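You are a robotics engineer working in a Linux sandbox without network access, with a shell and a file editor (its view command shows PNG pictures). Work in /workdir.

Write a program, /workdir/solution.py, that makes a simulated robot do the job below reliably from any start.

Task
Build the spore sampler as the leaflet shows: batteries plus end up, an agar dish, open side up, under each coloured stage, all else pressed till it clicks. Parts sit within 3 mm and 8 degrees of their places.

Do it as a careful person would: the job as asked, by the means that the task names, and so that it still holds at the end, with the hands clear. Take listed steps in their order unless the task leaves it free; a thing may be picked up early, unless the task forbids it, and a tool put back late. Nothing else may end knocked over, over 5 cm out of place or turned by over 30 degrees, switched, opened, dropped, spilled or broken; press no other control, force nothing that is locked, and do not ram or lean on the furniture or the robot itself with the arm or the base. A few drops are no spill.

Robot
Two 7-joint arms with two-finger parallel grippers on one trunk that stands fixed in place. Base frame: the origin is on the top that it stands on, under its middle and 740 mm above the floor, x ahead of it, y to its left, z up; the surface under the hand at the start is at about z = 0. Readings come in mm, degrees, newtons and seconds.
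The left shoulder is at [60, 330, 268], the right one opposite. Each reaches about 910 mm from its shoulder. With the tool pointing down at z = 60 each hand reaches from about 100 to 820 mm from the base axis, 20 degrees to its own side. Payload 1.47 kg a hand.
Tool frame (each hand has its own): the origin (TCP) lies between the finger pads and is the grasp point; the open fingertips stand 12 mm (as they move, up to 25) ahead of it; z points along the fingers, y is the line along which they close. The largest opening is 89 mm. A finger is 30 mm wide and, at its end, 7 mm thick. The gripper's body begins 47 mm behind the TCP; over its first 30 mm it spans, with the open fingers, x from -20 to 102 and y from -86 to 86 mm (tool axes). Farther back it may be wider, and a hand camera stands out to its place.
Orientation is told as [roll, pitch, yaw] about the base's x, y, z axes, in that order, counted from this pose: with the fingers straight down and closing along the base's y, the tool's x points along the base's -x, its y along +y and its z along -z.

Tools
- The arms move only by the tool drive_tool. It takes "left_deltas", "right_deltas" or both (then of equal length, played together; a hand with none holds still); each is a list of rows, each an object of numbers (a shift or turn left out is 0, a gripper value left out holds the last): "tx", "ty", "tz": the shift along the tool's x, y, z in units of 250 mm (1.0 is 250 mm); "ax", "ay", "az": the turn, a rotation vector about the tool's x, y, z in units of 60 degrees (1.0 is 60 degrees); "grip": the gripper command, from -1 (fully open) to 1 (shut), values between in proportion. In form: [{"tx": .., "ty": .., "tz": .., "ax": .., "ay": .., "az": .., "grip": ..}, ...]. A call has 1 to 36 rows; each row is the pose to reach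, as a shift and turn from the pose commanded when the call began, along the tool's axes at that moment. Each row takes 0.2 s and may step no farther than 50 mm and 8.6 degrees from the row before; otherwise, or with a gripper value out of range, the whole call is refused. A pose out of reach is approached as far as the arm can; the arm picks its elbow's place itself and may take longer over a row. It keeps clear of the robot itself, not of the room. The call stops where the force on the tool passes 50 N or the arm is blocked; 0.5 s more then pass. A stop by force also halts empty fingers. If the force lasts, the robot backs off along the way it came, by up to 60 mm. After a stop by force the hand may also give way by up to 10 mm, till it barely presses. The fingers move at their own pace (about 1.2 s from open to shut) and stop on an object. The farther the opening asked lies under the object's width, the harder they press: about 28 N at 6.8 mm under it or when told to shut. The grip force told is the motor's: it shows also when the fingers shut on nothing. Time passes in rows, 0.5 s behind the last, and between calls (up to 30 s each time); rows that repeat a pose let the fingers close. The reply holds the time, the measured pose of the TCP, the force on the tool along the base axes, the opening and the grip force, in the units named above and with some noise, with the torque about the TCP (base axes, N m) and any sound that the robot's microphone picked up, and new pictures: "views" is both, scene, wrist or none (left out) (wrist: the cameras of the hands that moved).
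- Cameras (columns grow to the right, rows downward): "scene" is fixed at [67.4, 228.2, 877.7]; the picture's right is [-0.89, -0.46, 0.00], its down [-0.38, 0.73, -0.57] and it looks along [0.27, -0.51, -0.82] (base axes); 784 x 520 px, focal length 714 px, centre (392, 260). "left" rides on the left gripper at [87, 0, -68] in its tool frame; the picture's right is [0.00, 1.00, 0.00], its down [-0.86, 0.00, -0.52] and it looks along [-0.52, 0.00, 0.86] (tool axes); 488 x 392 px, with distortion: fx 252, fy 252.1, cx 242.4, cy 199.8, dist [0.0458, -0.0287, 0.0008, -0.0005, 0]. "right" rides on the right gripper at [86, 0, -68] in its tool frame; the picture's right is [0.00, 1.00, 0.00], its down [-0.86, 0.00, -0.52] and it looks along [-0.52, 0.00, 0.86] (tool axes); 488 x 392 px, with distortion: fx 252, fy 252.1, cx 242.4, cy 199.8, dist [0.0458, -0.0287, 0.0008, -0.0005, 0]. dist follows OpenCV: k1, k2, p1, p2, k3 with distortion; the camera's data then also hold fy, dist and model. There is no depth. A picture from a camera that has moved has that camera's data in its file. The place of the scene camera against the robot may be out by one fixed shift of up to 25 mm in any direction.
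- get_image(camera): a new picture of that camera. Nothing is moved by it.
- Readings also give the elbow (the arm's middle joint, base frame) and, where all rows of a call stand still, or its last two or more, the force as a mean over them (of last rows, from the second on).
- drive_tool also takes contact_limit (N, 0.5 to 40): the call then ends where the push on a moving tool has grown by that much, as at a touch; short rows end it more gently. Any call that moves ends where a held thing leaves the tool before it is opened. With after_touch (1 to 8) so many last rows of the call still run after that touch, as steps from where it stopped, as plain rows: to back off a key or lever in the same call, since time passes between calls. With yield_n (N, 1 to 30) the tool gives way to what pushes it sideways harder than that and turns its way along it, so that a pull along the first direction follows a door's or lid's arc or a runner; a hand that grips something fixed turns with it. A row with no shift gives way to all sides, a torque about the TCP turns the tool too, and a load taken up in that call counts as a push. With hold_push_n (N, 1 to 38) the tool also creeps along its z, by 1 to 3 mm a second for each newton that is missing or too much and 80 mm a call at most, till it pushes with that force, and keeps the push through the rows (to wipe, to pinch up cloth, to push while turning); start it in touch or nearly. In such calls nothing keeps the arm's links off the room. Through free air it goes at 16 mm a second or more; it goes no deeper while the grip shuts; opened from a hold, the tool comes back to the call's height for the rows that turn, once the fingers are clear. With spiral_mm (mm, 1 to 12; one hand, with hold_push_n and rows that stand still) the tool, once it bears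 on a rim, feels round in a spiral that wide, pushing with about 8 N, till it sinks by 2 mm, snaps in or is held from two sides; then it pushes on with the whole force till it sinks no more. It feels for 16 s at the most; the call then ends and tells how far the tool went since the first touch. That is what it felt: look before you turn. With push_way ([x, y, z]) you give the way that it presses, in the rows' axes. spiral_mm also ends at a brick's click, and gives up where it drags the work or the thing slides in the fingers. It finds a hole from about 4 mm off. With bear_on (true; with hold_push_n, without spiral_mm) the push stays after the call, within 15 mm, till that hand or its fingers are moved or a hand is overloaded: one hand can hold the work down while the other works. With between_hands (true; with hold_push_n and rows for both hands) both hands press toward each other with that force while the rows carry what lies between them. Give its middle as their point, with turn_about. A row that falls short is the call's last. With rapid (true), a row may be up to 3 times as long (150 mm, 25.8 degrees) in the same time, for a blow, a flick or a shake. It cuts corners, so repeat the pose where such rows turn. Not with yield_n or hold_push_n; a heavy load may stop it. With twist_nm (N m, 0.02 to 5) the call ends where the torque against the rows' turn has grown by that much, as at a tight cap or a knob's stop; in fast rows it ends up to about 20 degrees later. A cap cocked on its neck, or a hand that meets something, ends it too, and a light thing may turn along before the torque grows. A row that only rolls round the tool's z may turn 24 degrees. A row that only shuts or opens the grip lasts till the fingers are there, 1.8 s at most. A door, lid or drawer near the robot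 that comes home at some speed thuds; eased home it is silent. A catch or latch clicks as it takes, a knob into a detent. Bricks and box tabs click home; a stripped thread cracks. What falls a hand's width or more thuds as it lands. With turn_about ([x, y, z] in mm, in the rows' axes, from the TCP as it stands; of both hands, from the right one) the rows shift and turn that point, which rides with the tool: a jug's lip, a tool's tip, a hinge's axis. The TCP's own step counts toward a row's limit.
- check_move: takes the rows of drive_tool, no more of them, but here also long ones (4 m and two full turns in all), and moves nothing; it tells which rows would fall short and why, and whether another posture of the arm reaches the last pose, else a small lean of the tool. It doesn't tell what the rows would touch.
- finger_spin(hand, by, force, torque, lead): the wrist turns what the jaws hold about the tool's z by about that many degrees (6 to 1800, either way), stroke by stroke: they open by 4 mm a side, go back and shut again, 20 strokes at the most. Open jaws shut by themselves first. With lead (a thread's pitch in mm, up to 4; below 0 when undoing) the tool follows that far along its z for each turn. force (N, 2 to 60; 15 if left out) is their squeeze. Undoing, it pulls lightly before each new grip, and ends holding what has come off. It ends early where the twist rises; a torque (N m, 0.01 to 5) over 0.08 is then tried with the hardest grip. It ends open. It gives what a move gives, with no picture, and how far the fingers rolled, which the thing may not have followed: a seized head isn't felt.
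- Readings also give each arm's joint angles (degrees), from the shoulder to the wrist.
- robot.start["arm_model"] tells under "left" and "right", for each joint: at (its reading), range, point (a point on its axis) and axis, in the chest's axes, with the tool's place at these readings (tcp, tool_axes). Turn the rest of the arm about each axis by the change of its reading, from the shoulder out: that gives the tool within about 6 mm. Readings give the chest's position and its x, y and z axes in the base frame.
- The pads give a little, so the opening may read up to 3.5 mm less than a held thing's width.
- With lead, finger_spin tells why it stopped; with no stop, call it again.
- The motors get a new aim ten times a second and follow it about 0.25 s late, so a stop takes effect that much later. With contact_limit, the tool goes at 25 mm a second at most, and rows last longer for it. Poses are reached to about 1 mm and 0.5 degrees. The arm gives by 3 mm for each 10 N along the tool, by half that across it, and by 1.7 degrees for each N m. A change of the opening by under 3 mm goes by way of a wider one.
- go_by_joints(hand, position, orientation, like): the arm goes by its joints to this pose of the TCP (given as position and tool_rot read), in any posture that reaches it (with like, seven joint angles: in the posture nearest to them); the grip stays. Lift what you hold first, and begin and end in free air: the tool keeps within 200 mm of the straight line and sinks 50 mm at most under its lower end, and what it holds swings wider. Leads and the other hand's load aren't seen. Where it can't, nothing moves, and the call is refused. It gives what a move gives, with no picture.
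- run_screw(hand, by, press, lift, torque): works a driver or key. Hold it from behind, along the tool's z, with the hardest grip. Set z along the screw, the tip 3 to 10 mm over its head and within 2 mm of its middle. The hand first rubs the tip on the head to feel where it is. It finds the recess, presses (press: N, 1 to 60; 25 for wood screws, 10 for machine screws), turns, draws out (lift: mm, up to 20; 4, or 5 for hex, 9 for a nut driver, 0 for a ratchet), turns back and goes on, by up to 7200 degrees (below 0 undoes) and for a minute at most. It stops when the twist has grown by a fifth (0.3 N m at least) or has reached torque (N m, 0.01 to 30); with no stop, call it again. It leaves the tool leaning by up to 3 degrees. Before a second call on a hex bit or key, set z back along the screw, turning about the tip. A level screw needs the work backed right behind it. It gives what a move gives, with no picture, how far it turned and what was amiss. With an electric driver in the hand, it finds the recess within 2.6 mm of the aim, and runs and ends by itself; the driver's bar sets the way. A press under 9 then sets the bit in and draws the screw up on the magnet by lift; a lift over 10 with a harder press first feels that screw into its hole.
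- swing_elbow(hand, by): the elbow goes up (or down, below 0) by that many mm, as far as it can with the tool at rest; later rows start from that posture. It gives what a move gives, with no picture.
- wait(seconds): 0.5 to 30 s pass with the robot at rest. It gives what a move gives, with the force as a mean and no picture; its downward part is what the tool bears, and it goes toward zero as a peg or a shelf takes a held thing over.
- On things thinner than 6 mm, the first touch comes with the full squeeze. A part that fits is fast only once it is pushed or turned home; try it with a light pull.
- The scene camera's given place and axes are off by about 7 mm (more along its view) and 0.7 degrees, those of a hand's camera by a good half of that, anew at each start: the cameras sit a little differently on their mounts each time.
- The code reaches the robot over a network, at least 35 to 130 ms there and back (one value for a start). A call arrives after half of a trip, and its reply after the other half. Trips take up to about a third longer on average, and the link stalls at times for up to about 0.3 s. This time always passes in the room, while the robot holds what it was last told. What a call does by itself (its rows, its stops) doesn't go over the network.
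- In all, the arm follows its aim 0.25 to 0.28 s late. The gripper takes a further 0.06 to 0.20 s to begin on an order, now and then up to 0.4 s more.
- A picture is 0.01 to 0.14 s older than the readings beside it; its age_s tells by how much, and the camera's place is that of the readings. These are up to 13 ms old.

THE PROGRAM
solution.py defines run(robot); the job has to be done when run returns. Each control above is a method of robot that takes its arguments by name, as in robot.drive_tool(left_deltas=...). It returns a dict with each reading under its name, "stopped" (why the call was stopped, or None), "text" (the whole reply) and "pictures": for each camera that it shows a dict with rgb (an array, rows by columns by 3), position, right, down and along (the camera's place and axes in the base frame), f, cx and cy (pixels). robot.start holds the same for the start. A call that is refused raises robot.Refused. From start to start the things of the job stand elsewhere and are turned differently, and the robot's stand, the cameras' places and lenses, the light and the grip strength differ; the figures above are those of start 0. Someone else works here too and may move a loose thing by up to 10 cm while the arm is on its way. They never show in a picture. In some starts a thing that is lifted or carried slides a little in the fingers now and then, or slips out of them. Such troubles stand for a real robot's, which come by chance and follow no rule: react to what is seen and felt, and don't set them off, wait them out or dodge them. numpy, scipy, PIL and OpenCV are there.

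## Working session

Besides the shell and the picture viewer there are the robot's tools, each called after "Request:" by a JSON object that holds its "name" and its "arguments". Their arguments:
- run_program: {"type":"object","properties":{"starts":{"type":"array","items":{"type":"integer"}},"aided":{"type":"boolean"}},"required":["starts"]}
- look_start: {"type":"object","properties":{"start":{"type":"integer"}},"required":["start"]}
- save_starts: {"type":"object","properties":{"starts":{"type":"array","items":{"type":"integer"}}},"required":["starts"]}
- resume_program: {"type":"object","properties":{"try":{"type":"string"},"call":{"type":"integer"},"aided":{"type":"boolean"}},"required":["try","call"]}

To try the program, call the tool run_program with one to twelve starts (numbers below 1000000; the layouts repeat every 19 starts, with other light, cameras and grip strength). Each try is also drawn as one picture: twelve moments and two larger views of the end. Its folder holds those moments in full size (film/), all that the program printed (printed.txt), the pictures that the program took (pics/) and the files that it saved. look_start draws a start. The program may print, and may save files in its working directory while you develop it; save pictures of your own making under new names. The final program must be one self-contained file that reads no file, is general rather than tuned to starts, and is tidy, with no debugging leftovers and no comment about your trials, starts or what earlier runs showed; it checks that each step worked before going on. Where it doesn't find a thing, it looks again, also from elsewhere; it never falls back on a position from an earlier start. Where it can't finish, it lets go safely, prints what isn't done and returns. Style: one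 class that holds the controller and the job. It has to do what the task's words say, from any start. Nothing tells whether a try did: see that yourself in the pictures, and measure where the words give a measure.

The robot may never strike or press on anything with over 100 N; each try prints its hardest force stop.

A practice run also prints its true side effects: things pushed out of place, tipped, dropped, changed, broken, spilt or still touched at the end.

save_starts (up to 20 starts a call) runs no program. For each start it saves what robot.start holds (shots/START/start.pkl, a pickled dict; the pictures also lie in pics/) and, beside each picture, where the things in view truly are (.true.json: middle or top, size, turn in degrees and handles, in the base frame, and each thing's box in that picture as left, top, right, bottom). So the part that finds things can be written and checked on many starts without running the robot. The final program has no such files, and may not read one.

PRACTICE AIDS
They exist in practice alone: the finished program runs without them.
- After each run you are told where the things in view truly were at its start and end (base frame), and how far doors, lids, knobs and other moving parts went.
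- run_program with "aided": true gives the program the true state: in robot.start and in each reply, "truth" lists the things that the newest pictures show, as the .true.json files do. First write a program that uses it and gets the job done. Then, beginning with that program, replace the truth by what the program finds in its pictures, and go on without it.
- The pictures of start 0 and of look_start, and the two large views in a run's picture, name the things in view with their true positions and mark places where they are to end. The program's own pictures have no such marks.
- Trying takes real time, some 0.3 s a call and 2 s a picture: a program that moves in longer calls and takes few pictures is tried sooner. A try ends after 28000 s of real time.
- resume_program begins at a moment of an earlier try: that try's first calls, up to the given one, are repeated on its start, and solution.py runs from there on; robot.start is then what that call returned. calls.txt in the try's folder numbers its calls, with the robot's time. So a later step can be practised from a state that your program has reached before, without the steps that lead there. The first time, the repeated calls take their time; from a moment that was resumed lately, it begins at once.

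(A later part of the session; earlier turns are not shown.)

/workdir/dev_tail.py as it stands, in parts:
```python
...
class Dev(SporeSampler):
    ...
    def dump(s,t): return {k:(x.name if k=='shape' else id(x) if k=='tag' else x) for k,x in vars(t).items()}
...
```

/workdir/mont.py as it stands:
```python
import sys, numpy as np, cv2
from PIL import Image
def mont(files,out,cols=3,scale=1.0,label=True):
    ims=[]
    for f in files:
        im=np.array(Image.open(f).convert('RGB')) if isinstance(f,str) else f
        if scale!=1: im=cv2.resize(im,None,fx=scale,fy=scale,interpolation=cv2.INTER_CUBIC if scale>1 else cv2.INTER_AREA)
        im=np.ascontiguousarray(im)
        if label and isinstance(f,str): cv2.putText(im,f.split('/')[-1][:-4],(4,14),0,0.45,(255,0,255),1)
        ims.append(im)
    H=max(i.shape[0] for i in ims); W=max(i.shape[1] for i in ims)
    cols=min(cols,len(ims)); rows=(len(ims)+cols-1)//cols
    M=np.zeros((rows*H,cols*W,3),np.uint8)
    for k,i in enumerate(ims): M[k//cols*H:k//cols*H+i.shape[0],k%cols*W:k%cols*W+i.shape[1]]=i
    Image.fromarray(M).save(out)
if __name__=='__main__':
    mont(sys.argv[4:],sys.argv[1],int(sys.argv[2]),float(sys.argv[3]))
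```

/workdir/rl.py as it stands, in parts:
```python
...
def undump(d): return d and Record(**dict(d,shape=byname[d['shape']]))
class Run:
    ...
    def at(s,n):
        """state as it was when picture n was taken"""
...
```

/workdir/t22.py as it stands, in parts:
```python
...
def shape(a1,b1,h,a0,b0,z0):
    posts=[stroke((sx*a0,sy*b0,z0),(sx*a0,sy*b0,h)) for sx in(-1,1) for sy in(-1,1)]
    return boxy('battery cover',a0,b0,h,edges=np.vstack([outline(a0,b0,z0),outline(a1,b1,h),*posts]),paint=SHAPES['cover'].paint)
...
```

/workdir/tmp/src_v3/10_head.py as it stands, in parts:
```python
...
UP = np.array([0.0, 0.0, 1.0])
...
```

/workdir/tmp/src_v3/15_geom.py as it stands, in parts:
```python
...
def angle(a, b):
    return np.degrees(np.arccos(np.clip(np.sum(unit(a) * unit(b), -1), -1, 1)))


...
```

```bash
cd /workdir && cat src/40_plan.py src/50_look.py
```

```text
    # ------------------------------------------------------------------ planning
    def in_room(self, hand, pose=None):
        """The part in a hand, as it lies in the room with the tool at this pose."""
        position, axes = pose or self.pose(hand)
        part = self.held[hand]
        return changed(part, place=position + axes @ part.place, axes=axes @ part.axes)

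    def body(self, hand, q, openings, load=None):
        """Balls that enclose the hand, its load, the wrist and the forearm, for rows of joint angles."""
        points, _, axes = self.forward(hand, q)
        balls = np.vstack([hand_balls(opening) for opening in openings])
        if load:
            hull = load.place + load.shape.hull[::max(1, len(load.shape.hull) // 40)] @ load.axes.T
            balls = np.vstack([balls, np.c_[hull, np.zeros(len(hull))]])
        arm = [np.linspace(points[:, 3], points[:, 5], 6, axis=1), points[:, 6:7]]
        centres = points[:, 7:] + balls[:, :3] @ axes.transpose(0, 2, 1)
        return np.hstack([centres, *arm]), np.r_[balls[:, 3], [50] * 7]

    def arm_blocks(self, hand, q):
        """The room that the robot keeps free round its columns, and round this arm at these angles."""
        points, joints, _ = self.forward(hand, q)
        shoulder, elbow, inward = points[0, 0], points[0, 2], -SIDE[hand] * joints[0, 1]
        upper = np.linspace(shoulder, elbow, 4)[1:] + 75 * inward
        return np.vstack([
            *[block(*arm.shoulder[:2], 0, 0, 72, 0, 320) for arm in self.arms.values()],
            *[block(arm.shoulder[0] + 10, arm.shoulder[1], 0, 0, 75, 0, 80) for arm in self.arms.values()],
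            block(*(shoulder + 57 * inward)[:2], 21, 0, 55, 180, 346, heading(inward)),
            *[block(x, y, 0, 0, 62, z - 62, z + 62)
              for x, y, z in np.vstack([upper, self.body(hand, q, [0])[0][0, -11:]])]])

    def surroundings(self, without=None):
        """All that a hand must keep off; loose parts with a margin."""
        things = [thing for thing in [self.base, *self.parts]
                  if thing and not (without and thing.tag is without.tag)]
        return np.vstack([self.fixtures, *[
            grown(blocks_of(thing), 0 if thing.seated or thing is self.base else 2) for thing in things]])

    @staticmethod
    def room_for(centres, radii, blocks):
        """The gap between each ball and the nearest block, up to 40."""
        flat = centres.reshape(-1, 3)
        low, high = flat.min(0), flat.max(0)
        size = np.hypot(blocks[:, 2], blocks[:, 3]) + blocks[:, 4] + blocks[:, 8] * blocks[:, 6] + 95
        near = (np.abs(blocks[:, :2] - (low + high)[:2] / 2) < (high - low)[:2] / 2 + size[:, None]).all(1)
        return np.minimum(gaps(centres, blocks[near]) - radii, 40)

    def ways(self, hand, hold, target, openings, least=0.5):
        """The tool poses at which a part held so lies as the target does, the best first."""
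        turns = np.arange(0, 360, 15 if target.shape.radius else 180)
        axes = target.axes @ turn(UP, turns) @ hold.axes.T
        positions = target.place - axes @ hold.place
        balls = np.vstack([hand_balls(opening) for opening in openings])
        centres, radii = positions[:, None] + balls[:, :3] @ axes.transpose(0, 2, 1), balls[:, 3]
        room = self.room_for(centres, radii, self.surroundings(target)) - 3 * (radii > 10)
        floor = np.minimum(self.room_for(centres, radii, blocks_of(self.board)), centres[..., 2] - radii).min(1)
        cost = ((4 / (np.maximum(room, 0) + 2) ** 2).sum(1) + angle(axes[:, :, 2], -UP) / 10 + 2 * (floor < 1.2)
                + np.maximum(6 - self.room_for(centres, radii, self.cloths).min(1), 0) / 2)
        good = (axes[:, 2, 2] < 0) & (room.min(1) > least) & (floor > least)
        if not good.any():
            return []
        positions, axes, cost = positions[good], axes[good], cost[good]
        q, limits = self.inverse(hand, np.vstack([positions, positions + HOVER * UP]), np.vstack([axes, axes]))
        centres, radii = self.body(hand, q, openings[-1:])
        arm = np.minimum(self.room_for(centres, radii, self.parked[OTHER[hand]]).min(1),
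                         self.room_for(centres[:, -7:], radii[-7:], self.surroundings(target)).min(1) - 8)
        limits, arm = limits.reshape(2, -1).min(0), arm.reshape(2, -1).min(0)
        cost += (np.maximum(25 - limits, 0) / 5 + np.maximum(12 - arm, 0) ** 2 / 25
                 + np.abs(q[:len(axes), 6] - self.joints(hand)[6]) / 200)
        for other, position, frame in self.failures:
            alike = (other == hand) & (np.linalg.norm(positions - position, axis=1) < 15)
            cost += alike * (angle(axes[:, :, 2], frame[:, 2]) < 12) * 3
            limits[alike & (np.linalg.norm(turn_between(axes, frame), axis=1) < 25)] = 0
        return [Record(cost=cost[i], position=positions[i], axes=axes[i])
                for i in np.argsort(cost) if limits[i] > 1 and arm[i] > -3]

    @staticmethod
    def holds(part):
        """The ways to have a part between the fingers, in the tool's axes."""
        shape = part.shape
        leans = [(0, 0), *[(sign * lean, aside) for lean, aside in LEANS for sign in (1, -1)]]
        for (rank, (width, low, high)), (lean, aside) in product(enumerate(shape.grips), leans):
            tool = tool_axes(0 if rank else 90, lean)
            sine, cosine = np.abs(tool[2, ::2])
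            depth = 4 * sine ** 4
            lowest = low + (15 - aside) * sine + depth * cosine
            touch = np.array([-aside * np.sign(tool[2, 0]), 0, fingertip(width) - depth])
            for level in np.arange(lowest, high - 3.99, 2.5)[:2 if 3 < tilt(part) < 45 else 1]:
                cost = 4 * rank + abs(lean) / 10 + max(0, 8 + level - high) + level - lowest
                yield changed(part, place=touch - tool.T @ (level * UP), axes=tool.T, width=width, cost=cost)
                if tilt(part) > 100 and width > 1.9 * shape.radius:
                    axes = tool.T @ turn((1, 0, 0), 180)
                    yield changed(part, place=touch - axes @ ((high - level) * UP), axes=axes,
                                  width=width, cost=cost)
        if shape.height > 3 * shape.radius > 0 and abs(tilt(part) - 90) < 30:
            for aside, axes in product((0, -9, 9), turn((1, 0, 0), np.array([-90, 90]))):
                place = (aside, 0, fingertip(shape.height) - 5) - axes[:, 2] * shape.height / 2
                yield changed(part, place=place, axes=axes, width=shape.height, cost=12 + abs(aside) / 5)

    def grips(self, part):
        """The ways that either hand can take the part where it lies, the best first."""
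        grips = []
        for hold, hand in product(self.holds(part), HANDS):
            for spare in 12, 7:
                for way in self.ways(hand, hold, part, (hold.width + 3 * part.seated, hold.width + spare))[:1]:
                    cost = hold.cost + way.cost + 2 * (hand != self.active) + 3 * (spare < 12)
                    grips.append(Record(cost=cost, hand=hand, hold=hold, opening=hold.width + spare, way=way))
                if grips and grips[-1].hold is hold and grips[-1].hand == hand:
                    break
        return sorted(grips, key=lambda grip: grip.cost)

    def plan_move(self, grips, targets):
        """The best of these grips with which the part can be put at one of the targets."""
        best = None
        for grip in grips:
            width = grip.hold.width
            for target in targets if not best or grip.cost < best.cost else ():
                puts = self.ways(grip.hand, grip.hold, target, (width, width + RELEASE))
                if puts and (not best or grip.cost + puts[0].cost < best.cost):
                    best = changed(grip, cost=grip.cost + puts[0].cost, target=target)
                if puts:
                    break
        return best

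    def is_free(self, hand, position, axes):
        """Whether the arm can stand at this pose, well clear of everything."""
        q, limits = self.inverse(hand, position, axes)
        centres, radii = self.body(hand, q, [self.opening(hand)], self.held[hand])
        blocks = np.vstack([self.surroundings(), self.parked[OTHER[hand]]])
        return (limits[0] > 2 and (centres[..., 2] - radii).min() > CRUISE - 8
                and self.room_for(centres, radii, blocks).min() > 20)

    def path_is_clear(self, hand, stops):
        """Whether the arm keeps clear while its joints go straight through these stops."""
        q = np.vstack([np.linspace(a, b, 2 + int((np.abs(b - a) / (2, 2, 3, 3, 6, 6, 12)).max()))
                       for a, b in zip(stops, stops[1:])])
        centres, radii = self.body(hand, q, [self.opening(hand)], self.held[hand])
        other = self.arm_blocks(OTHER[hand], self.joints(OTHER[hand])[None])
        room = np.min([self.room_for(centres, radii, self.surroundings()), centres[..., 2] - radii - CRUISE + 15,
                       self.room_for(centres, radii, other) + 10], axis=(0, 2))
        return room.min() >= min(15, min(room[0], room[-1]) - 1) and room.min() > 5

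    def exit_from(self, hand, pose, level, inward):
        """Stops that lead from a pose up to a level: straight up, or up and toward the shoulder."""
        point, axes = pose
        high = np.r_[point[:2], max(point[2], level)]
        if not inward:
            return [(high, axes)]
        out = (point - self.arms[hand].shoulder) * (1, 1, 0)
        return [(np.minimum(high, point + 30 * UP), axes), (high - out + 400 * unit(out), axes)]

    def travel(self, hand, position, axes):
        """Bring the tool to a pose in free air: up, across and down. Tells whether it got there."""
        tries = 0
        for leave, arrive, level in product((False, True), (False, True), range(100, 440, 40)):
            start = self.aim[hand]
            stops = (self.exit_from(hand, start, level, leave)
                     + self.exit_from(hand, (position, axes), level, arrive)[::-1])
            q, limits = self.inverse(hand, *zip(*stops))
            lift = stops[0][0][2] > start[0][2]
            if not lift:
                q[0], limits[0] = self.joints(hand), 9
            if tries > 2 * (leave + arrive) or limits.min() < 0 or not self.path_is_clear(hand, q):
                continue
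            stopped = (lift and self.drive(hand, stops[0][0])
                       or any(self.go(hand, *stop, angles) for stop, angles in zip(stops[1:], q[1:]))
                       or stops[-1][0][2] > position[2] and self.drive(hand, position))
            if not stopped or self.held[hand] and not self.in_fingers(hand):
                return not stopped
            tries += 1
        return False

    # ------------------------------------------------------------------ looking round
    def park(self, hand):
        return self.travel(hand, *park_pose(hand))

    def use(self, hand):
        """Make way for this hand: the other one goes to its own side."""
        if self.active != hand:
            self.park(OTHER[hand])
            self.active = hand

    def look(self, hand, point, stands):
        """A list of one picture of the point, from the first stand (yaw, pitch, distance) in reach."""
        for yaw, pitch, distance in stands:
            axes = tool_axes(yaw, pitch)
            position = point - axes @ (CAMERA_PLACE + distance * CAMERA_AXIS)
            if self.is_free(hand, position, axes) and self.travel(hand, position, axes):
                return [self.snap(hand)]
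        return []

    def look_round(self, hand, point, distance, count):
        """Pictures of a point from several sides."""
        self.use(hand)
        bearing = heading(point - self.arms[hand].shoulder)
        views = []
        for yaw, pitch in sorted(ROUND[:count], reverse=bool(self.joints(hand)[6] < 0)):
            views += self.look(hand, point, [(bearing + 180 + yaw, pitch + lean, distance + more)
                                             for more in (0, 60, 120) for lean in (0, 20, -15, 35)])
        return views

    def scan(self, hand, offset=0):
        """Pictures of this hand's side of the table, from above."""
        self.use(hand)
        ys = np.arange(500, -101, -200) if hand == "left" else np.arange(-700, -299, 200)
        stands = [(SIDE[hand] * yaw, CAMERA_PITCH, 350) for yaw in (0, -20, 20, 45)]
        return [view for x, row in ((230, ys), (470, ys[::-1])) for y in row
                for view in self.look(hand, np.array([x - offset / 2, y + offset, 0]), stands)]

    def survey(self):
        """Find the base, calibrate the cameras on it, and map the table."""
        for hand in HANDS:
            self.drive(hand, np.r_[self.pose(hand)[0][:2], 360])
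        views = []
        for offset in 0, 100, -60:
            views += self.scan("left", offset) + self.scan("right", offset)
            self.base = self.find_base(views)
            if self.base:
                break
        else:
            return False
        self.find_fixtures(views)
        for hand in HANDS[::-1]:
            views += self.look_round(hand, self.base.place + 46 * UP, 200, 6)
            own = [view for view in views if view.hand == hand]
            self.base = self.fit(self.base, own, [20, 20, 3, 0.1, 0.1, 10],
                                 (14, 10, 8, 6, 4, 3, 2, 1.5, 1.5), calibrate=True)
        for view in views:
            view.layers = {}
        self.find_fixtures(views)
        self.find_parts(views)
        return True

    def shown(self, thing, view):
        """How many points of a thing's edges the picture should show."""
        return self.usable(view, thing, self.edges_seen(view, thing, self.screens(thing))[1]).sum()

    def gone(self, part, views):
        """Whether the pictures show the place of a part, and no such part there."""
        views = [view for view in self.best_views(views, middle(part), 2)
                 if np.linalg.norm(self.camera(view)[0] - part.place) < 420 and self.shown(part, view) > 30]
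        shifts = patch(*[np.arange(-3, 3.1, 1.5)] * 2, 0)
        return bool(views) and max(self.likeness(part, [view], shifts)[0].max() for view in views) < 0.15

    def take_stock(self, views):
        """Strike off the parts that have left their places, and find the missing ones."""
        self.parts = [part for part in self.parts if part.seated or not self.gone(part, views)]
        known = len(self.parts)
        self.find_parts(views)
        return self.parts[known:]

    def seek(self, point):
        """Look round a point for the missing parts, and over the whole table if they aren't there."""
        point = np.r_[point[:2], 20]
        near = [hand for hand in HANDS if np.linalg.norm(point - self.arms[hand].shoulder) < 680]
        hand = self.active if self.active in near else HANDS[int(point[1] < 0)]
        for part in self.take_stock(self.look_round(hand, point, 240, 4)):
            part.inspected = np.linalg.norm(part.place - point) < 80
        for offset in 0, 100:
            if self.missing():
                self.take_stock(self.scan(self.active, offset) + self.scan(OTHER[self.active], offset))

    def lose(self, part):
        self.forget(part)
        self.seek(middle(part))

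    # ------------------------------------------------------------------ close looks
    def sight(self, thing, view, slack):
        """The thing where one picture shows it, not far from where it was."""
        return self.judged(self.fit(thing, [view], slack, (7, 5, 3, 2, 1.5)), [view])

    def confirm(self, part, view):
        """The part that the hand is over, unless it or a neighbour has been moved."""
        seen = self.sight(part, view, [4, 4, 0, 0, 0, 4])
        moved = [other for other in self.parts if not other.seated and other.tag is not part.tag
                 and np.linalg.norm(other.place - part.place) < 200 and self.gone(other, [view])]
        if seen.likeness < 0.25:
            self.phantoms.append(part)
            moved.append(part)
        if moved:
            for lost in moved:
                self.forget(lost)
            self.seek(middle(moved[-1]))
            return None
        self.remember(seen)
        return seen if np.linalg.norm(seen.place - part.place) < 4 else None

    def sits(self, hand, part):
        """Whether the part is seen on its seat, from where the hand is or else from all round."""
        for again in False, True:
            views = self.look_round(hand, middle(part), 200, 3) if again else [self.snap(hand)]
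            seen = self.judged(self.fit(part, views, [2, 2, 1.5, 3, 3, 3], (6, 4, 3, 2, 1.5)), views)
            if seen.likeness > 0.15 and np.linalg.norm(seen.place - part.place) < 3 and tilt(seen) < 7:
                return True
        return False

    def sight_held(self, hand, view):
        """Measure how the part lies in the fingers, where it may have slid or turned."""
        position, axes = self.pose(hand)
        part = self.in_room(hand)
        best = self.fit(part, [view], [1.5, 0.5, 0.03, 0.3, 0.3, 0.5], (4, 3, 2, 1.5), axes)
        shifts = patch(np.arange(-15, 15.1, 1.5), 0, np.arange(-6, 15.1, 1.5)) @ axes.T
        pads = position + axes[:, 2] * (fingertip(part.width) - 6)
        guesses = []
        for twist in turn(axes[:, 1], np.arange(-30, 31, 6)):
            guess = changed(part, place=pads + twist @ (part.place - pads), axes=twist @ part.axes)
            evidence = self.likeness(guess, [view], shifts)[1]
            guesses.append((evidence.max(), changed(guess, place=guess.place + shifts[evidence.argmax()])))
        guesses = [part] + [guess for _, guess in sorted(guesses, key=lambda pair: -pair[0])[:4]]
        slid = max((self.fit(guess, [view], [3, 0.7, 3, 1.5, 6, 1.5], (6, 4, 3, 2, 1.5), axes)
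                    for guess in guesses), key=lambda found: found.match)
        apart = np.linalg.norm(slid.place - best.place) / 2 + angle(slid.axes[:, 2], best.axes[:, 2]) / 6
        if apart > 1 and slid.match > 1.15 * best.match:
            best = slid
        self.held[hand] = changed(best, place=(best.place - position) @ axes, axes=axes.T @ best.axes)
        view.held = self.in_room(hand)

    def sight_seat(self, view, target):
        """Measure the base, and the stage under the target. Tells whether the base was there."""
        if self.shown(self.base, view) < 60:
            return True
        base = self.sight(self.base, view, [3, 3, 0.3, 0, 0, 2])
        if base.likeness < 0.35:
            views = self.look_round(view.hand, self.base.place + BASE.height * UP, 300, 3)
            return not self.follow_base(views) and self.travel(view.hand, *view.tool)
        self.move_base(base)
        for stage in self.stack_under(target.place)[-1:]:
            self.remember(self.sight(stage, view, [0.5, 0.5, 0.2, 0, 0, 0]))
        return True

    def follow_base(self, views):
        """Find the base anew, near where it was. Tells whether it has been moved."""
        shifts = patch(*[np.arange(-120, 121, 3)] * 2, 0)
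        guesses = []
        for twist in turn(UP, np.arange(-45, 46, 3)):
            guess = changed(self.base, axes=twist @ self.base.axes)
            evidence = self.likeness(guess, self.best_views(views, guess.place, 2), shifts)[1]
            guesses.append((evidence.max(), changed(guess, place=guess.place + shifts[evidence.argmax()])))
        base = max(guesses, key=lambda pair: pair[0])[1]
        base = self.judged(self.fit(base, views, [4, 4, 2, 0, 0, 3], (7, 5, 3, 2, 1.5)), views)
        moved = np.linalg.norm(base.place - self.base.place) + angle(base.axes[:, 0], self.base.axes[:, 0])
        if base.likeness > 0.35:
            self.move_base(base)
        return base.likeness > 0.35 and moved > 4

    def move_base(self, base):
        """Take the base, and all that is built on it, to be at a new place."""
        twist = base.axes @ self.base.axes.T
        self.parts = [changed(part, place=base.place + twist @ (part.place - self.base.place),
                              axes=twist @ part.axes) if part.seated else part for part in self.parts]
        self.base = base

    def stack_under(self, place):
        """The stages, and the cone, that sit under a place; the topmost last."""
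        return sorted((part for part in self.parts if part.seated and part.shape.tiers
                       and np.linalg.norm((part.place - place)[:2]) < 10), key=lambda part: part.place[2])

    def seat_for(self, part, foot):
        """The part as it is to sit; in the stack, that is on the stage under it."""
        place = self.base.place + self.base.axes @ foot
        for stage in self.stack_under(place)[-1:]:
            place[:2] = stage.place[:2]
        return changed(part, place=place, axes=self.base.axes, seated=True, hand=None)
```

```bash
cd /workdir && cat src/60_job.py; cat rl.py sub.py ev.sh lg.sh x3.py
```

```text
    # ------------------------------------------------------------------ gripping
    def pick_up(self, part, plan):
        """Grip a part as planned and lift it. Tells whether it is in the hand."""
        hand, position, axes = plan.hand, plan.way.position, plan.way.axes
        self.use(hand)
        self.set_opening(hand, plan.opening)
        if not self.travel(hand, position + HOVER * UP, axes):
            self.failures.append((hand, position, axes))
            return False
        above = max((part.place + part.shape.hull @ part.axes.T)[:, 2]) + 38 - position[2]
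        for height in HOVER, np.clip(above, 20, HOVER - 10):
            if height < HOVER:
                self.drive(hand, position + height * UP, axes)
            seen = self.confirm(part, self.snap(hand))
            if not seen:
                return False
            axes = seen.axes @ part.axes.T @ axes
            position, part = seen.place - axes @ plan.hold.place, seen
        if not self.align(hand, position + height * UP, axes):
            self.shift(hand, -height * UP, pace=5, contact_limit=4)
        reached = np.linalg.norm(self.pose(hand)[0] - position) < 3
        if reached and self.grip(hand, part, plan.hold.width):
            self.shift(hand, HOVER * UP, pace=20)
            return self.holding(hand)
        self.failures.append((hand, position, axes))
        self.set_opening(hand, plan.opening)
        self.rise(hand, position[2] + HOVER)
        self.lose(part)
        return False

    def align(self, hand, position, axes):
        """Go to a pose by touch, and make up for what the arm misses it by. Returns why it stopped."""
        stopped = self.drive(hand, position, axes, pace=5, contact_limit=5)
        for _ in range(2):
            miss = position - self.pose(hand)[0]
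            if not stopped and 0.4 < np.linalg.norm(miss[:2]) < 5:
                self.shift(hand, miss)
        return stopped

    def grip(self, hand, part, width):
        """Shut the fingers. Tells whether they stopped on a thing of this width."""
        self.set_opening(hand, 0)
        if not width - 4.5 < self.opening(hand) < width + 2:
            return False
        position, axes = self.pose(hand)
        place, turned_by = (part.place - position) @ axes, axes.T @ part.axes
        place[1] -= (place + turned_by[:, 2] * part.shape.height / 2)[1]
        self.held[hand] = changed(part, place=place, axes=turned_by, hand=hand, width=width)
        self.forget(part)
        return True

    def in_fingers(self, hand):
        return self.opening(hand) > self.held[hand].width - 6

    def holding(self, hand):
        """Whether the part is still in the fingers. If it isn't, it is sought."""
        if self.in_fingers(hand):
            return True
        place = self.in_room(hand).place
        self.held[hand] = None
        self.rise(hand, self.pose(hand)[0][2] + 40)
        self.seek(place)
        return False

    # ------------------------------------------------------------------ placing
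    def bring(self, hand, target, foot):
        """Bring the held part just over the target, by sight. Returns the target as it was seen."""
        width = self.held[hand].width
        ways = self.ways(hand, self.held[hand], target, (width, width + RELEASE), -1.5)
        if not ways:
            return None
        way = ways[0]
        if not self.travel(hand, way.position + HOVER * UP, way.axes):
            if self.holding(hand):
                self.failures.append((hand, way.position, way.axes))
            return None
        spun = target.axes.T @ way.axes @ self.held[hand].axes
        for first in True, False:
            if not self.holding(hand):
                return None
            view = self.snap(hand)
            self.sight_held(hand, view)
            if foot and first:
                if not self.sight_seat(view, target):
                    return None
                target = self.seat_for(target, foot)
            axes = target.axes @ spun @ self.held[hand].axes.T
            position = target.place - axes @ self.held[hand].place
            if self.align(hand, position + (target.shape.lead + 6) * UP, axes):
                self.back_off(hand)
                return None
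        return changed(target, axes=target.axes @ spun) if self.holding(hand) else None

    def back_off(self, hand):
        if self.holding(hand):
            self.shift(hand, (self.held[hand].shape.lead + 25) * UP, pace=5)
            self.holding(hand)

    def height_over(self, hand, target):
        return self.in_room(hand).place[2] - target.place[2]

    def lower(self, hand, target):
        """Lower the held part by touch on the base or the board. Tells whether it got there."""
        height, clicks = 2.5 if target.seated and target.shape.clicks else -3, self.clicks
        self.shift(hand, 0, rest=2)
        tare = self.force(hand)
        for limit in 3, 4, 5:
            self.shift(hand, (height - self.height_over(hand, target)) * UP, pace=1.5, contact_limit=limit)
            self.shift(hand, 0, rest=2)
            if limit == 4 and self.in_fingers(hand) and 3.5 < self.height_over(hand, target) < target.shape.lead + 2:
                self.shift(hand, 0, hold_push_n=4, spiral_mm=3, push_way=(-self.aim[hand][1][2]).tolist())
                self.aim[hand] = self.pose(hand)
            if not self.in_fingers(hand):
                return False
            force = self.force(hand) - tare
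            if np.linalg.norm(force) > 1.5:
                self.shift(hand, np.clip(force * (0.2, 0.2, 0.3), -2, 2))
            if self.clicks > clicks or self.height_over(hand, target) < (3.5 if height > 0 else 2):
                return True
        return False

    def lower_on_stack(self, hand, target):
        """Bring the held part to where it can slip into its seat. Tells whether it hangs there freely.

        A gripped part that touched the stack would lever its lower joints open.
        """
        axes, tare = self.aim[hand][1], self.force(hand)
        height = target.shape.lead + 0.3 if target.shape.clicks else 2
        stopped = self.step(hand, target.place + height * UP - axes @ self.held[hand].place, axes)
        return not stopped and self.in_fingers(hand) and np.linalg.norm(self.force(hand) - tare) < 4

    def press(self, hand, limit):
        """Press straight down, step by step, till all has clicked or the force has grown to the limit."""
        position, axes = self.pose(hand)
        self.take(self.robot.wait(seconds=0.5))
        tare = self.force(hand)[2]
        for depth in np.arange(1, 16) * 1.08:
            if not self.unclicked or self.force(hand)[2] > tare + limit:
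                break
            self.step(hand, position - depth * UP, axes)
        return position, axes

    def press_home(self, hand, part):
        """Press on a part that lies on its seat, with the fingertips. Tells whether it went home."""
        axes, corner, clicks = self.aim[hand][1], 0, self.clicks
        if angle(axes[:, 2], -UP) < 8:
            axes = swing(axes[:, 2], -UP) @ axes
        else:
            corner = -15 * np.sign(axes[2, 0])
        home = part.place + part.shape.top * UP - axes @ (corner, 0, fingertip(PINCH))
        self.rise(hand, home[2] + 16)
        self.drive(hand, home + 16 * UP, axes, opening=PINCH, rest=3)
        for limit in 6, 12, 18:
            if self.drive(hand, home + 5 * UP, axes, pace=3, contact_limit=3):
                self.shift(hand, 2 * UP)
            position, frame = self.press(hand, limit)
            height = self.pose(hand)[0][2] - home[2]
            self.step(hand, position + 2 * UP, frame)
            if not self.unclicked or self.clicks > clicks and height < 1.5:
                return True
        self.unclicked -= 1
        return height < 1

    def push_down(self, part):
        """Grip a part on its seat and push it down."""
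        for grip in self.grips(part)[:3]:
            hand, position, axes = grip.hand, grip.way.position, grip.way.axes
            self.use(hand)
            self.set_opening(hand, grip.opening)
            if self.travel(hand, position + HOVER * UP, axes):
                if not self.align(hand, position, axes):
                    self.set_opening(hand, 0)
                    self.press(hand, 12)
                    self.set_opening(hand, grip.opening)
                self.rise(hand, self.base.place[2] + 250)
                return

    def mend(self):
        """Close the joints that have come undone. A joint clicks only if its own part is pushed."""
        parts = sorted((part for part in self.parts if part.seated and part.shape.clicks),
                       key=lambda part: (not part.shape.tiers, part.place[2]))
        for _ in range(4):
            clicks = self.clicks
            for part in parts:
                if self.unclicked and self.clicks == clicks:
                    self.push_down(part)
            if self.clicks == clicks:
                break
        self.undone, self.unclicked = self.undone + self.unclicked, 0

    def put(self, hand, target, foot=None):
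        """Put the held part at the target and let it go. Tells whether it is there, as it should be."""
        target = self.bring(hand, target, foot)
        if not target:
            return False
        clicks = target.seated and target.shape.clicks
        self.unclicked += clicks
        lower = self.lower_on_stack if target.seated and self.stack_under(target.place) else self.lower
        if not lower(hand, target):
            self.back_off(hand)
            self.unclicked = max(self.unclicked - clicks, 0)
            return False
        self.set_opening(hand, self.held[hand].width + RELEASE)
        self.held[hand] = None
        self.remember(target)
        home = not (clicks and self.unclicked) or self.press_home(hand, target)
        self.rise(hand, self.pose(hand)[0][2] + 60)
        if home and (clicks or not target.seated or self.sits(hand, target)):
            return True
        self.lose(target)
        return False

    def free_spots(self, part, lying=False):
        """Places on the board where the part can stand, or lie, by itself."""
        spots = patch(np.arange(-120, 121, 30), np.arange(-270, 271, 30), BOARD.height)
        spots = self.board.place + spots @ self.board.axes.T
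        room = gaps(spots + 5 * UP, np.vstack([self.surroundings(part), self.cloths]))
        cost = np.linalg.norm(spots - part.place, axis=1) / 10 - np.minimum(room, 80)
        yaws = np.arange(0, 360, 90 if lying or not part.shape.radius else 360)
        return [changed(part, place=spots[i] - UP * (part.shape.hull @ axes[2]).min(), axes=axes,
                        hand=None, seated=False, inspected=False)
                for i in np.argsort(cost)[:6] if room[i] > 45
                for axes in turn(UP, yaws) @ turn((0, 1, 0), 90 * lying)]

    def set_aside(self, hand):
        """Put the held part down on a free spot."""
        for lying in False, True:
            for spot in self.free_spots(self.in_room(hand), lying) if self.held[hand] else ():
                if self.held[hand]:
                    self.put(hand, spot)

    # ------------------------------------------------------------------ the job
    def plan_for(self, part, foot, ahead=True):
        """A plan to take the part to its seat, else to where it can be gripped better."""
        grips = self.grips(part)
        plan = self.plan_move(grips, [self.seat_for(part, foot)]) or self.plan_move(grips, self.free_spots(part))
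        for spot in self.free_spots(part, lying=True) if ahead and not plan and tilt(part) > 45 else ():
            plan = self.plan_move(grips, [spot])
            if plan and self.plan_for(spot, foot, ahead=False):
                break
        return plan

    def install(self, kind, foot):
        """One step of the leaflet. Tells whether the part ended on its seat."""
        self.failures, self.phantoms = [], []
        for _ in range(ATTEMPTS):
            self.seat = self.base.place + self.base.axes @ foot
            loose = [part for part in self.parts if part.shape is SHAPES[kind] and not part.seated]
            if not loose:
                self.seek(self.base.place)
                if self.missing()[kind] and not any(part.shape is SHAPES[kind] and not part.seated
                                                    for part in self.parts):
                    return False
                continue
            part = min(loose, key=lambda part: np.linalg.norm(part.place - self.seat))
            plan = (tilt(part) < 1 or part.inspected) and self.plan_for(part, foot)
            if not plan:
                self.failures = []
                self.lose(part)
            elif self.pick_up(part, plan):
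                hand = plan.hand
                for _ in range(4 if plan.target.seated else 0):
                    if self.held[hand] and self.put(hand, self.seat_for(part, foot), foot):
                        return True
                if not plan.target.seated:
                    self.put(hand, plan.target)
                self.set_aside(hand)
                if self.held[hand]:
                    return False
        return False

    def build(self):
        """Do the leaflet's steps in their order, and say what is left undone."""
        done = 0
        if self.survey():
            if self.missing():
                self.seek(self.base.place)
            while done < len(STEPS) and self.install(*STEPS[done]):
                self.mend()
                done += 1
        for hand in HANDS:
            self.park(hand)
        left = ", ".join(SHAPES[kind].name for kind, _ in STEPS[done:])
        print(f"Not fitted: {left}." if left else "The spore sampler is built.")


def run(robot):
    SporeSampler(robot).build()
"""load a run's meta.pkl"""
from off import *
byname={s.name:s for s in list(SHAPES.values())+[BASE,BOARD]}
def undump(d): return d and Record(**dict(d,shape=byname[d['shape']]))
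class Run:
    def __init__(s,name):
        D=pickle.load(open('/workdir/runs/%s/meta.pkl'%name,'rb')); s.meta=D['meta']; s.S=SporeSampler(FakeRobot(D['start'])); s.start=D['start']
    def view(s,n):
        m=s.meta[n]; return Record(**m['view'],rgb=cv2.imdecode(m['jpg'],1),layers={},held=undump(m['held']))
    def at(s,n):
        """state as it was when picture n was taken"""
        m=s.meta[n]; S=s.S; S.mount=m['mount']; S.parts=[undump(p) for p in m['parts']]; S.base=undump(m['base']); S.board=undump(m['board']); S.fixtures=m['fixtures']; S.cloths=m['cloths']
        v=s.view(n); h=v.hand; p,R=v.tool; S.state=dict(S.state); S.active=h
        S.state[h+'_position']=p; S.state[h+'_tool_rot']=Rotation.from_matrix(R@TOOL_DOWN).as_euler('xyz',degrees=True); S.state[h+'_gripper_width']=v.opening
        S.state[h+'_joint angles']=S.inverse(h,p,R)[0][0]; S.aim[h]=(p,R)
        S.held=dict.fromkeys(HANDS)
        if v.held: S.held[h]=changed(v.held,place=(v.held.place-p)@R,axes=R.T@v.held.axes)
        return S,v
def gam(im,g=0.55): return (255*(im/255.)**g).astype(np.uint8)
def sub(f,a,b):
    f='/workdir/src/'+f; s=open(f).read(); assert s.count(a)==1,(f,s.count(a),a); open(f,'w').write(s.replace(a,b))
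def method(f,name,text):
    """replace a whole method"""
    import re
    f='/workdir/src/'+f; s=open(f).read(); m=re.search(r'(    @staticmethod\n)?    def %s\(.*?(?=\n\n    (def |@|# -)|\n\n\n|\n\Z)'%name,s,re.S); assert m,name
    s=s[:m.start()]+text.strip('\n')+s[m.end():] if text else s[:m.start()]+s[m.end():].lstrip('\n')
    open(f,'w').write(s)
#!/bin/sh
# ev.sh run [from to]: notable events only
awk -v a=${2:-0} -v b=${3:-99999} '$1>=a && $1<=b' /workdir/runs/$1/log.txt | grep -E "seek \[|found|gone|False|None cpu|refused|EV|FAILED|ABORT|plan|follow" | grep -v "force on the tool changed\|EV snap | None\|GO refused" | sed 's/, / /g; s/  */ /g; s/ cpu [0-9.]*//; s/battery cover/cover/; s/\.[0-9] / /g; s/\.[0-9]\]/]/g; s/stopped.*held thing left.*w/LEFT TOOL w/' | cut -c1-125
#!/bin/sh
# lg.sh run from to
awk -v a=$2 -v b=$3 '$1>=a && $1<=b' /workdir/runs/$1/log.txt | grep -v 'EV None | stopped in row [0-9]* ([a-z]* hand): the force on the tool changed' | sed 's/ *| stopped in row [0-9]* ([a-z]* hand): the force on the tool changed.*//; s/, / /g; s/  */ /g' | cut -c1-160

class Exp(Dev):
    def build(s):
        s.survey()
        for x in STEPS[3:-1]:
            if x[0]!='dish' or x[1][2]>100: s.install(*x); s.mend()
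        s.say('X built net',s.net,'pops',s.pops,brief=True)
        cap=[p for p in s.parts if p.shape is SHAPES['cap']][0]
        for k in range(2):
            g=s.grips(cap)[0]; h=g.hand; s.use(h); s.set_opening(h,g.opening); s.travel(h,g.way.position+HOVER*UP,g.way.axes); s.align(h,g.way.position,g.way.axes); s.set_opening(h,0)
            p,a=s.pose(h); o=[]
            for i in range(1,5):
                if s.unclicked>k: break
                s.step(h,p+(1.08*i,0,-1.08*i*k),a); o.append('%s%s'%(_r(s.force(h)),s.state.get('heard')))
            s.set_opening(h,g.opening); s.rise(h,p[2]+60); s.say('X side',*o,'un',s.unclicked,brief=True)
            s.mend(); s.say('X mended net',s.net,brief=True)
def run(robot):
    s=Exp(robot)
    try: s.build()
    except BaseException: s.say(traceback.format_exc()[-900:],brief=True); print(s.brief[-1])
    open('log.txt','w').write('\n'.join(s.lines)+'\n')
    pickle.dump(dict(meta=s.meta,start={k:v for k,v in robot.start.items() if k!='pictures'}),open('meta.pkl','wb'))
```

```bash
cd /workdir && cat off.py | head -60; ls runs; for r in runs/014_* runs/027_*; do echo $r; grep " held v" $r/log.txt | awk '{print}' | sed 's/, / /g' | awk '{n=NF; if ($(n-1)>3 ) print}' | cut -c1-190 | head -8; done
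```

```text
"""offline harness"""
import pickle,glob,sys,time,numpy as np,cv2
from mont import mont
np.set_printoptions(precision=2,suppress=True,linewidth=170)
exec(compile(''.join(open(f).read() for f in sorted(glob.glob('/workdir/src/*.py'))),'sol','exec'))
class FakeRobot:
    Refused=RuntimeError
    def __init__(s,start): s.start=start
def sets():
    F={}
    for f in glob.glob('runs/008_*/pics.pkl')+glob.glob('runs/009_*/pics.pkl')+glob.glob('runs/010_*/pics.pkl'):
        F[int(f.split('start')[1].split('/')[0])%19]=f
    return dict(sorted(F.items()))
def mk(S,p):
    S.state=p['read']; v=S.view_of(p['cam'],p); v.tag=p['tag']; v.truth=p['truth']; return v
def load(f):
    D=pickle.load(open(f,'rb'))
    if isinstance(D,list):
        n=int(f.split('start')[1].split('/')[0])%19
        D=dict(pics=D,start=pickle.load(open('shots/%d/start.pkl'%n,'rb')))
    S=SporeSampler(FakeRobot(D['start'])); V=[mk(S,p) for p in D['pics']]
    T=[]
    for tr in [D['start'].get('truth')]+[p['truth'] for p in D['pics']]:
        for t in tr or []:
            if not any(t['name']==u['name'] and np.hypot(*np.subtract(t['centre'],u['centre'])[:2])<8 for u in T): T.append(t)
    return S,V,T
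def draw(S,v,things,c=None,w=70,sc=3,free=False):
    im=v.rgb.copy()
    if free: im=(im*(0.5+0.5*S.layer(v,'free')[...,None])).astype(np.uint8)
    if c is None and w: c=S.project(v,middle(things[0]))[0]
    if w:
        o=np.rint(c-w).astype(int); im=cv2.warpAffine(im,np.array([[1,0,-o[0]],[0,1,-o[1]]],float),(2*w,2*w))
    else: o=np.zeros(2)
    im=cv2.resize(im,None,fx=sc,fy=sc,interpolation=cv2.INTER_CUBIC)
    for t in things:
        for a in (S.edges_seen(v,t,S.screens(t))[1]-o+0.5)*sc-0.5:
            if abs(a).max()<5000: cv2.circle(im,(int(round(a[0])),int(round(a[1]))),1 if sc>1.5 else 0,(255,0,255),-1)
    return im
002_start2
003_start2
004_start2
005_start2
006_start2
007_start2
008_start0
008_start4
009_start20
009_start21
009_start22
009_start24
009_start25
009_start26
009_start27
009_start28
009_start29
009_start30
009_start31
009_start32
010_start33
010_start34
010_start35
010_start36
010_start37
011_start2
011_start3
011_start4
011_start6
012_start2
012_start3
012_start4
012_start6
013_start4
014_start38
014_start39
014_start40
014_start41
014_start42
014_start43
014_start44
014_start45
014_start46
014_start47
014_start48
014_start49
015_start4
016_start38
017_start38
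017_start40
017_start47
018_start4
019_start45
020_start45
021_start45
022_start4
023_start4
024_start4
025_start2
025_start3
025_start4
025_start6
025_start7
026_start4
027_start0
027_start2
027_start3
027_start6
028_start4
runs/014_start38
159 296s   held v47 battery cover [397.3 -178.1 133.3] tilt 6.5 like 0.65 match 0.66  change [3.8 0.4 -0.8] 6.6 deg
226 373s   held v55 battery cover [328.7 -370.1 90.8] tilt 4.9 like 0.65 match 0.78  change [-1.3 -0.5 -1.9] 4.7 deg
runs/014_start39
425 637s   held v92 agar dish [238.3 -339.8 90.8] tilt 7.9 like 0.67 match 0.70 ERR[-0.9 0.2 -0.8] tilt10 change [1.1 0.7 -2.6] 7.8 deg
runs/014_start40
runs/014_start41
404 571s   held v87 yellow stage [391.2 26.0 199.1] tilt 5.4 like 0.54 match 0.51 ERR[0.2 0.1 -1.5] tilt6 change [-1.8 -0.1 2.2] 5.6 deg
runs/014_start42
runs/014_start43
runs/014_start44
runs/014_start45
runs/014_start46
runs/014_start47
140 258s   held v45 battery cover [367.1 -35.0 63.7] tilt 5.1 like 0.67 match 0.62  change [-1.6 -0.1 1.4] 5.1 deg
152 272s   held v46 battery cover [367.0 -36.7 136.0] tilt 4.5 like 0.67 match 0.71  change [0.9 -0.2 -1.4] 4.7 deg
170 296s   held v49 battery cover [367.1 -36.0 64.8] tilt 4.7 like 0.67 match 0.60  change [-1.2 -0.2 1.2] 4.5 deg
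183 312s   held v50 battery cover [366.9 -37.9 135.7] tilt 4.7 like 0.67 match 0.70  change [0.4 0.1 -0.3] 4.7 deg
266 419s   held v62 battery cover [369.0 -37.0 134.1] tilt 3.8 like 0.57 match 0.69  change [-2.0 0.9 1.4] 3.8 deg
runs/014_start48
130 233s   held v39 battery cover [392.8 -247.9 62.9] tilt 3.3 like 0.71 match 0.64  change [0.4 0.2 2.7] 3.1 deg
runs/014_start49
runs/027_start0
runs/027_start2
378 554s   held v84 dust cap [392.9 -75.1 277.8] tilt 33.6 like 0.32 match 0.65 ERR[-4.9 2.0 2.3] tilt0 change [-0.6 -0.4 -4.1] 33.6 deg
runs/027_start3
runs/027_start6
```

```bash
cd /workdir && cat > t40.py <<'EOF'
from rl import *
import os
R=Run('027_start2'); S,v=R.at(84)
print(v.truth if hasattr(v,'truth') else R.meta[84]['view'].keys())
for r in ['027_start0','027_start6']:
    os.system("grep ' held v' runs/%s/log.txt | sed 's/, / /g' | cut -c1-170"%r)
EOF
python3 t40.py 2>&1 | cut -c1-900
```

```text
71 158s   held v27 purple stage [416.3 -250.4 133.4] tilt 0.4 like 0.62 match 0.57 ERR[0.3 0.5 -1.1] tilt0 change [-1.2 0.2 1.3] 0.7 deg
73 162s   held v28 purple stage [416.0 -251.7 65.6] tilt 0.1 like 0.62 match 0.51 ERR[0.0 0.3 -0.9] tilt1 change [0.4 -0.1 -0.0] 0.1 deg
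105 202s   held v31 blue stage [414.2 -251.1 155.1] tilt 0.9 like 0.56 match 0.40 ERR[-0.7 0.1 -1.4] tilt0 change [-1.1 0.5 1.2] 0.9 deg
109 208s   held v32 blue stage [415.0 -251.2 88.1] tilt 0.2 like 0.56 match 0.37 ERR[-1.0 -0.1 -1.4] tilt1 change [-0.0 0.1 -0.0] 0.1 deg
137 240s   held v35 green stage [414.8 -250.3 177.6] tilt 0.2 like 0.60 match 0.32 ERR[-1.2 0.6 -1.9] tilt0 change [-1.3 0.1 -0.0] 0.2 deg
139 244s   held v36 green stage [416.6 -252.3 109.6] tilt 0.1 like 0.60 match 0.34 ERR[0.6 -0.3 -0.9] tilt0 change [0.9 0.4 0.0] 0.1 deg
168 283s   held v39 agar dish [412.8 -251.5 198.4] tilt 1.5 like 0.56 match 0.68 ERR[-2.0 -1.4 -2.1] tilt0 change [-2.9 0.9 3.6] 1.4 deg
172 288s   held v40 agar dish [415.2 -251.1 132.4] tilt 0.2 like 0.56 match 0.60 ERR[-2.8 -1.1 -2.1] tilt2 change [-0.6 0.0 -0.0] 0.1 deg
241 393s   held v44 yellow stage [416.3 -250.4 198.4] tilt 1.2 like 0.49 match 0.66 ERR[0.4 -0.1 -2.1] tilt0 change [-1.0 0.3 1.4] 1.3 deg
243 397s   held v45 yellow stage [416.8 -250.6 131.0] tilt 0.3 like 0.49 match 0.62 ERR[-0.2 0.4 -1.5] tilt1 change [-0.1 -0.1 -0.0] 0.1 deg
286 450s   held v54 agar dish [416.8 -251.4 222.3] tilt 0.1 like 0.59 match 0.57 ERR[0.8 -0.4 -0.2] tilt0 change [-0.6 0.8 0.0] 0.0 deg
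288 454s   held v55 agar dish [416.0 -252.6 151.8] tilt 0.8 like 0.59 match 0.76 ERR[-0.0 -0.5 -1.7] tilt0 change [-1.1 -0.6 1.6] 0.8 deg
305 474s   held v59 red stage [416.5 -252.0 220.0] tilt 0.5 like 0.54 match 0.50 ERR[-0.4 -0.9 -2.5] tilt0 change [-1.3 0.4 2.2] 0.4 deg
309 481s   held v60 red stage [415.6 -250.5 152.9] tilt 0.3 like 0.54 match 0.49 ERR[0.6 -0.5 -1.6] tilt0 change [0.4 -0.2 -0.0] 0.1 deg
337 511s   held v63 inlet cone [417.7 -251.1 244.4] tilt 0.1 like 0.53 match 0.53 ERR[0.7 -0.1 0.4] tilt0 change [0.4 0.1 0.0] 0.1 deg
339 515s   held v64 inlet cone [416.3 -252.2 173.8] tilt 0.7 like 0.53 match 0.72 ERR[0.2 -0.4 -1.2] tilt0 change [-1.0 -0.1 1.8] 0.7 deg
365 543s   held v67 dust cap [417.4 -253.8 269.9] tilt 1.1 like 0.46 match 0.65 ERR[0.4 -2.6 -3.3] tilt0 change [-2.9 0.6 2.7] 1.1 deg
369 548s   held v68 dust cap [417.4 -251.4 210.5] tilt 0.2 like 0.46 match 0.62 ERR[0.5 -1.4 -2.7] tilt1 change [0.3 -0.8 -0.0] 0.0 deg
72 162s   held v28 purple stage [394.6 -125.7 135.5] tilt 0.3 like 0.66 match 0.54 ERR[0.7 -0.7 -0.0] tilt0 change [0.7 -1.0 0.0] 0.3 deg
74 166s   held v29 purple stage [394.1 -125.3 65.8] tilt 0.3 like 0.66 match 0.60 ERR[1.1 -0.2 0.3] tilt0 change [-0.0 -0.4 0.0] 0.2 deg
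114 219s   held v36 blue stage [395.2 -125.7 157.1] tilt 0.5 like 0.51 match 0.56 ERR[1.1 -0.7 -0.4] tilt0 change [-1.5 -0.8 -0.0] 0.3 deg
118 225s   held v37 blue stage [393.1 -124.2 88.1] tilt 0.3 like 0.51 match 0.52 ERR[1.1 -0.2 -0.4] tilt0 change [0.3 0.4 -0.0] 0.1 deg
146 257s   held v40 green stage [394.6 -126.4 179.2] tilt 0.1 like 0.64 match 0.57 ERR[0.6 -0.4 -0.3] tilt0 change [0.2 -0.9 0.0] 0.1 deg
148 261s   held v41 green stage [393.6 -125.1 109.8] tilt 0.1 like 0.64 match 0.61 ERR[0.6 -0.1 0.3] tilt0 change [-0.6 0.4 0.0] 0.1 deg
177 296s   held v44 agar dish [394.1 -125.8 201.2] tilt 0.0 like 0.59 match 0.75 ERR[1.1 0.2 -0.3] tilt0 change [-1.3 -0.7 -0.0] 0.1 deg
179 300s   held v45 agar dish [393.4 -125.2 132.0] tilt 0.2 like 0.59 match 0.76 ERR[1.4 -0.2 -0.5] tilt0 change [0.1 0.2 -0.0] 0.2 deg
200 331s   held v49 yellow stage [394.0 -126.0 200.6] tilt 0.3 like 0.66 match 0.45 ERR[0.1 0.9 -0.9] tilt0 change [-0.1 0.4 0.0] 0.1 deg
204 337s   held v50 yellow stage [392.8 -124.3 132.7] tilt 0.4 like 0.66 match 0.36 ERR[-0.2 0.6 0.2] tilt0 change [0.7 -0.2 0.0] 0.2 deg
230 369s   held v53 agar dish [393.4 -124.6 223.2] tilt 0.1 like 0.42 match 0.57 ERR[0.4 0.4 -0.3] tilt0 change [0.1 -0.1 0.0] 0.0 deg
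234 375s   held v54 agar dish [391.1 -126.0 152.1] tilt 2.0 like 0.42 match 0.60 ERR[-0.7 0.1 -0.4] tilt2 change [-1.8 -0.3 3.5] 2.0 deg
286 459s   held v58 red stage [392.1 -126.7 221.9] tilt 1.1 like 0.55 match 0.47 ERR[0.2 -0.4 -1.6] tilt1 change [-2.6 0.0 1.2] 1.0 deg
290 464s   held v59 red stage [393.5 -124.5 153.7] tilt 0.3 like 0.55 match 0.44 ERR[0.4 -0.5 -1.8] tilt1 change [-0.0 0.0 -0.0] 0.0 deg
328 528s   held v66 inlet cone [394.0 -125.2 246.3] tilt 0.5 like 0.52 match 0.77 ERR[0.9 -0.3 0.3] tilt0 change [0.7 -1.0 -2.0] 0.3 deg
330 532s   held v67 inlet cone [392.6 -125.6 175.6] tilt 0.0 like 0.52 match 0.74 ERR[0.6 -0.6 1.6] tilt0 change [0.8 0.4 -0.0] 0.1 deg
358 564s   held v70 dust cap [394.5 -124.9 272.4] tilt 0.4 like 0.61 match 0.63 ERR[1.5 1.0 -0.8] tilt0 change [-0.9 -0.7 0.0] 0.0 deg
362 569s   held v71 dust cap [394.6 -123.7 209.5] tilt 2.0 like 0.61 match 0.74 ERR[2.5 1.1 -1.7] tilt0 change [-1.1 -0.1 1.4] 1.8 deg
[{'name': 'sampler base', 'centre': [393.0, -80.0, 35.0], 'size': [200.0, 100.0, 51.0], 'yaw': -90.0, 'tilt': 0, 'foot_top_z': [9.0, 60.0]}, {'name': 'agar dish', 'centre': [393.0, -75.0, 151.0], 'size': [39.0, 39.0, 15.0], 'yaw': -157.0, 'tilt': 0, 'foot_top_z': [143.0, 158.0]}, {'name': 'agar dish', 'centre': [494.0, -305.0, 17.0], 'size': [39.0, 39.0, 15.0], 'yaw': 31.0, 'tilt': 0, 'foot_top_z': [9.0, 24.0]}, {'name': 'agar dish', 'centre': [157.0, -78.0, 8.0], 'size': [39.0, 39.0, 15.0], 'yaw': -65.0, 'tilt': 0, 'foot_top_z': [0.0, 15.0]}, {'name': 'agar dish', 'centre': [393.0, -75.0, 129.0], 'size': [39.0, 39.0, 15.0], 'yaw': 35.0, 'tilt': 0, 'foot_top_z': [121.0, 136.0]}, {'name': 'agar dish', 'centre': [127.0, -252.0, 8.0], 'size': [39.0, 39.0, 15.0], 'yaw': -121.0, 'tilt': 0, 'foot_top_z': [0.0, 15.0]}, {'name': 'sampler battery',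 'centre': [334.0, -339.0, 34.0], 'size': [26.0, 
```

```bash
cd /workdir && cat > t41.py <<'EOF'
from rl import *
import os
def true_of(t,truth):
    key=t.shape.name.split()[0] if t.shape.name!='battery' else 'sampler battery'
    key={'battery':'cover'}.get(key,key)
    c=[u for u in truth or [] if key in u['name']]
    if not c: return None,None
    m=t.place+t.axes[:,2]*(13.5 if 'stage' in t.shape.name else t.shape.height/2)
    u=min(c,key=lambda u:np.linalg.norm(m-u['centre']))
    return (u,m) if np.linalg.norm(m-u['centre'])<25 else (None,None)
if __name__=='__main__':
  rows=[]
  for f in sorted(glob.glob('runs/01[124]_*/meta.pkl')+glob.glob('runs/02[57]_*/meta.pkl')):
    name=f.split('/')[1]
    try: R=Run(name)
    except Exception as e: print(name,e); continue
    tag=None
    for n,m in enumerate(R.meta):
        if not m['held']: tag=None; continue
        h=undump(m['held']); p,A=m['view']['tool']
        u,mid=true_of(h,m['view']['truth'])
        if u is None: continue
        first=tag!=h.tag
        if first: nom=(mid-p)@A; nomax=A.T@h.axes[:,2]; tag=h.tag
        d=(np.array(u['centre'])-p)@A-nom
        nt=angle(A@nomax,UP)
        rows.append((name,n,h.shape.name,first,d,u['tilt'],nt,angle(A[:,2],-UP)))
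  pickle.dump(rows,open('tmp/heldrows.pkl','wb'))
  print(len(rows))
  D=np.array([r[4] for r in rows if r[3]]); print('first: median',np.median(D,0),'mad',np.median(abs(D-np.median(D,0)),0)*1.48)
  for r in rows:
    if np.linalg.norm(r[4])>2.6 or abs(r[5]-r[6])>2.5: print(r[0],r[1],r[2],'F' if r[3] else ' ',np.round(r[4],1),'tilt',r[5],'nom %.0f lean %.0f'%r[6:])
EOF
python3 t41.py 2>&1 | cut -c1-120
```

```text
522
first: median [-0.21 -0.   -0.1 ] mad [0.7  0.37 0.45]
011_start2 121 agar dish   [ 0.4 -0.2 -5.3] tilt 1 nom 2 lean 2
011_start2 122 agar dish   [-0.1  0.2 -5. ] tilt 1 nom 3 lean 3
011_start2 123 agar dish   [ 0.7 -0.6 -5.3] tilt 1 nom 3 lean 3
011_start2 124 agar dish   [ 0.3  0.1 -4.9] tilt 1 nom 3 lean 3
011_start2 133 agar dish   [ 0.2 -0.4 -5.1] tilt 1 nom 1 lean 1
011_start2 134 agar dish   [ 0.9 -0.3 -5.4] tilt 1 nom 2 lean 2
011_start2 146 agar dish   [ 0.2  0.5 -2.8] tilt 1 nom 2 lean 2
011_start2 147 agar dish   [ 0.2  0.1 -6.1] tilt 1 nom 2 lean 2
011_start2 148 agar dish   [ 0.6 -0.5 -6. ] tilt 1 nom 3 lean 3
011_start2 149 agar dish   [ 0.2  0.4 -5.3] tilt 1 nom 3 lean 3
011_start3 183 blue stage   [ 1.  -0.7 -5.5] tilt 0 nom 2 lean 2
012_start6 9 blue stage   [ 0.5 -0.1 -4.9] tilt 0 nom 0 lean 0
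014_start39 59 agar dish F [ 2.9 -0.2  0.5] tilt 0 nom 0 lean 0
014_start39 60 agar dish   [ 2.6 -0.2  0.7] tilt 0 nom 0 lean 0
014_start39 92 agar dish F [ 2.4  0.  -2.2] tilt 10 nom 0 lean 45
014_start39 93 agar dish   [ 2.6  0.2 -1.7] tilt 5 nom 8 lean 53
014_start41 87 yellow stage F [-0.5 -0.2  0.8] tilt 6 nom 0 lean 0
014_start41 88 yellow stage   [-0.1 -0.3  0.4] tilt 1 nom 6 lean 5
025_start6 43 green stage   [1.1 0.3 7.5] tilt 0 nom 0 lean 0
027_start6 54 agar dish   [-1.2  0.1  2.7] tilt 2 nom 0 lean 30
```

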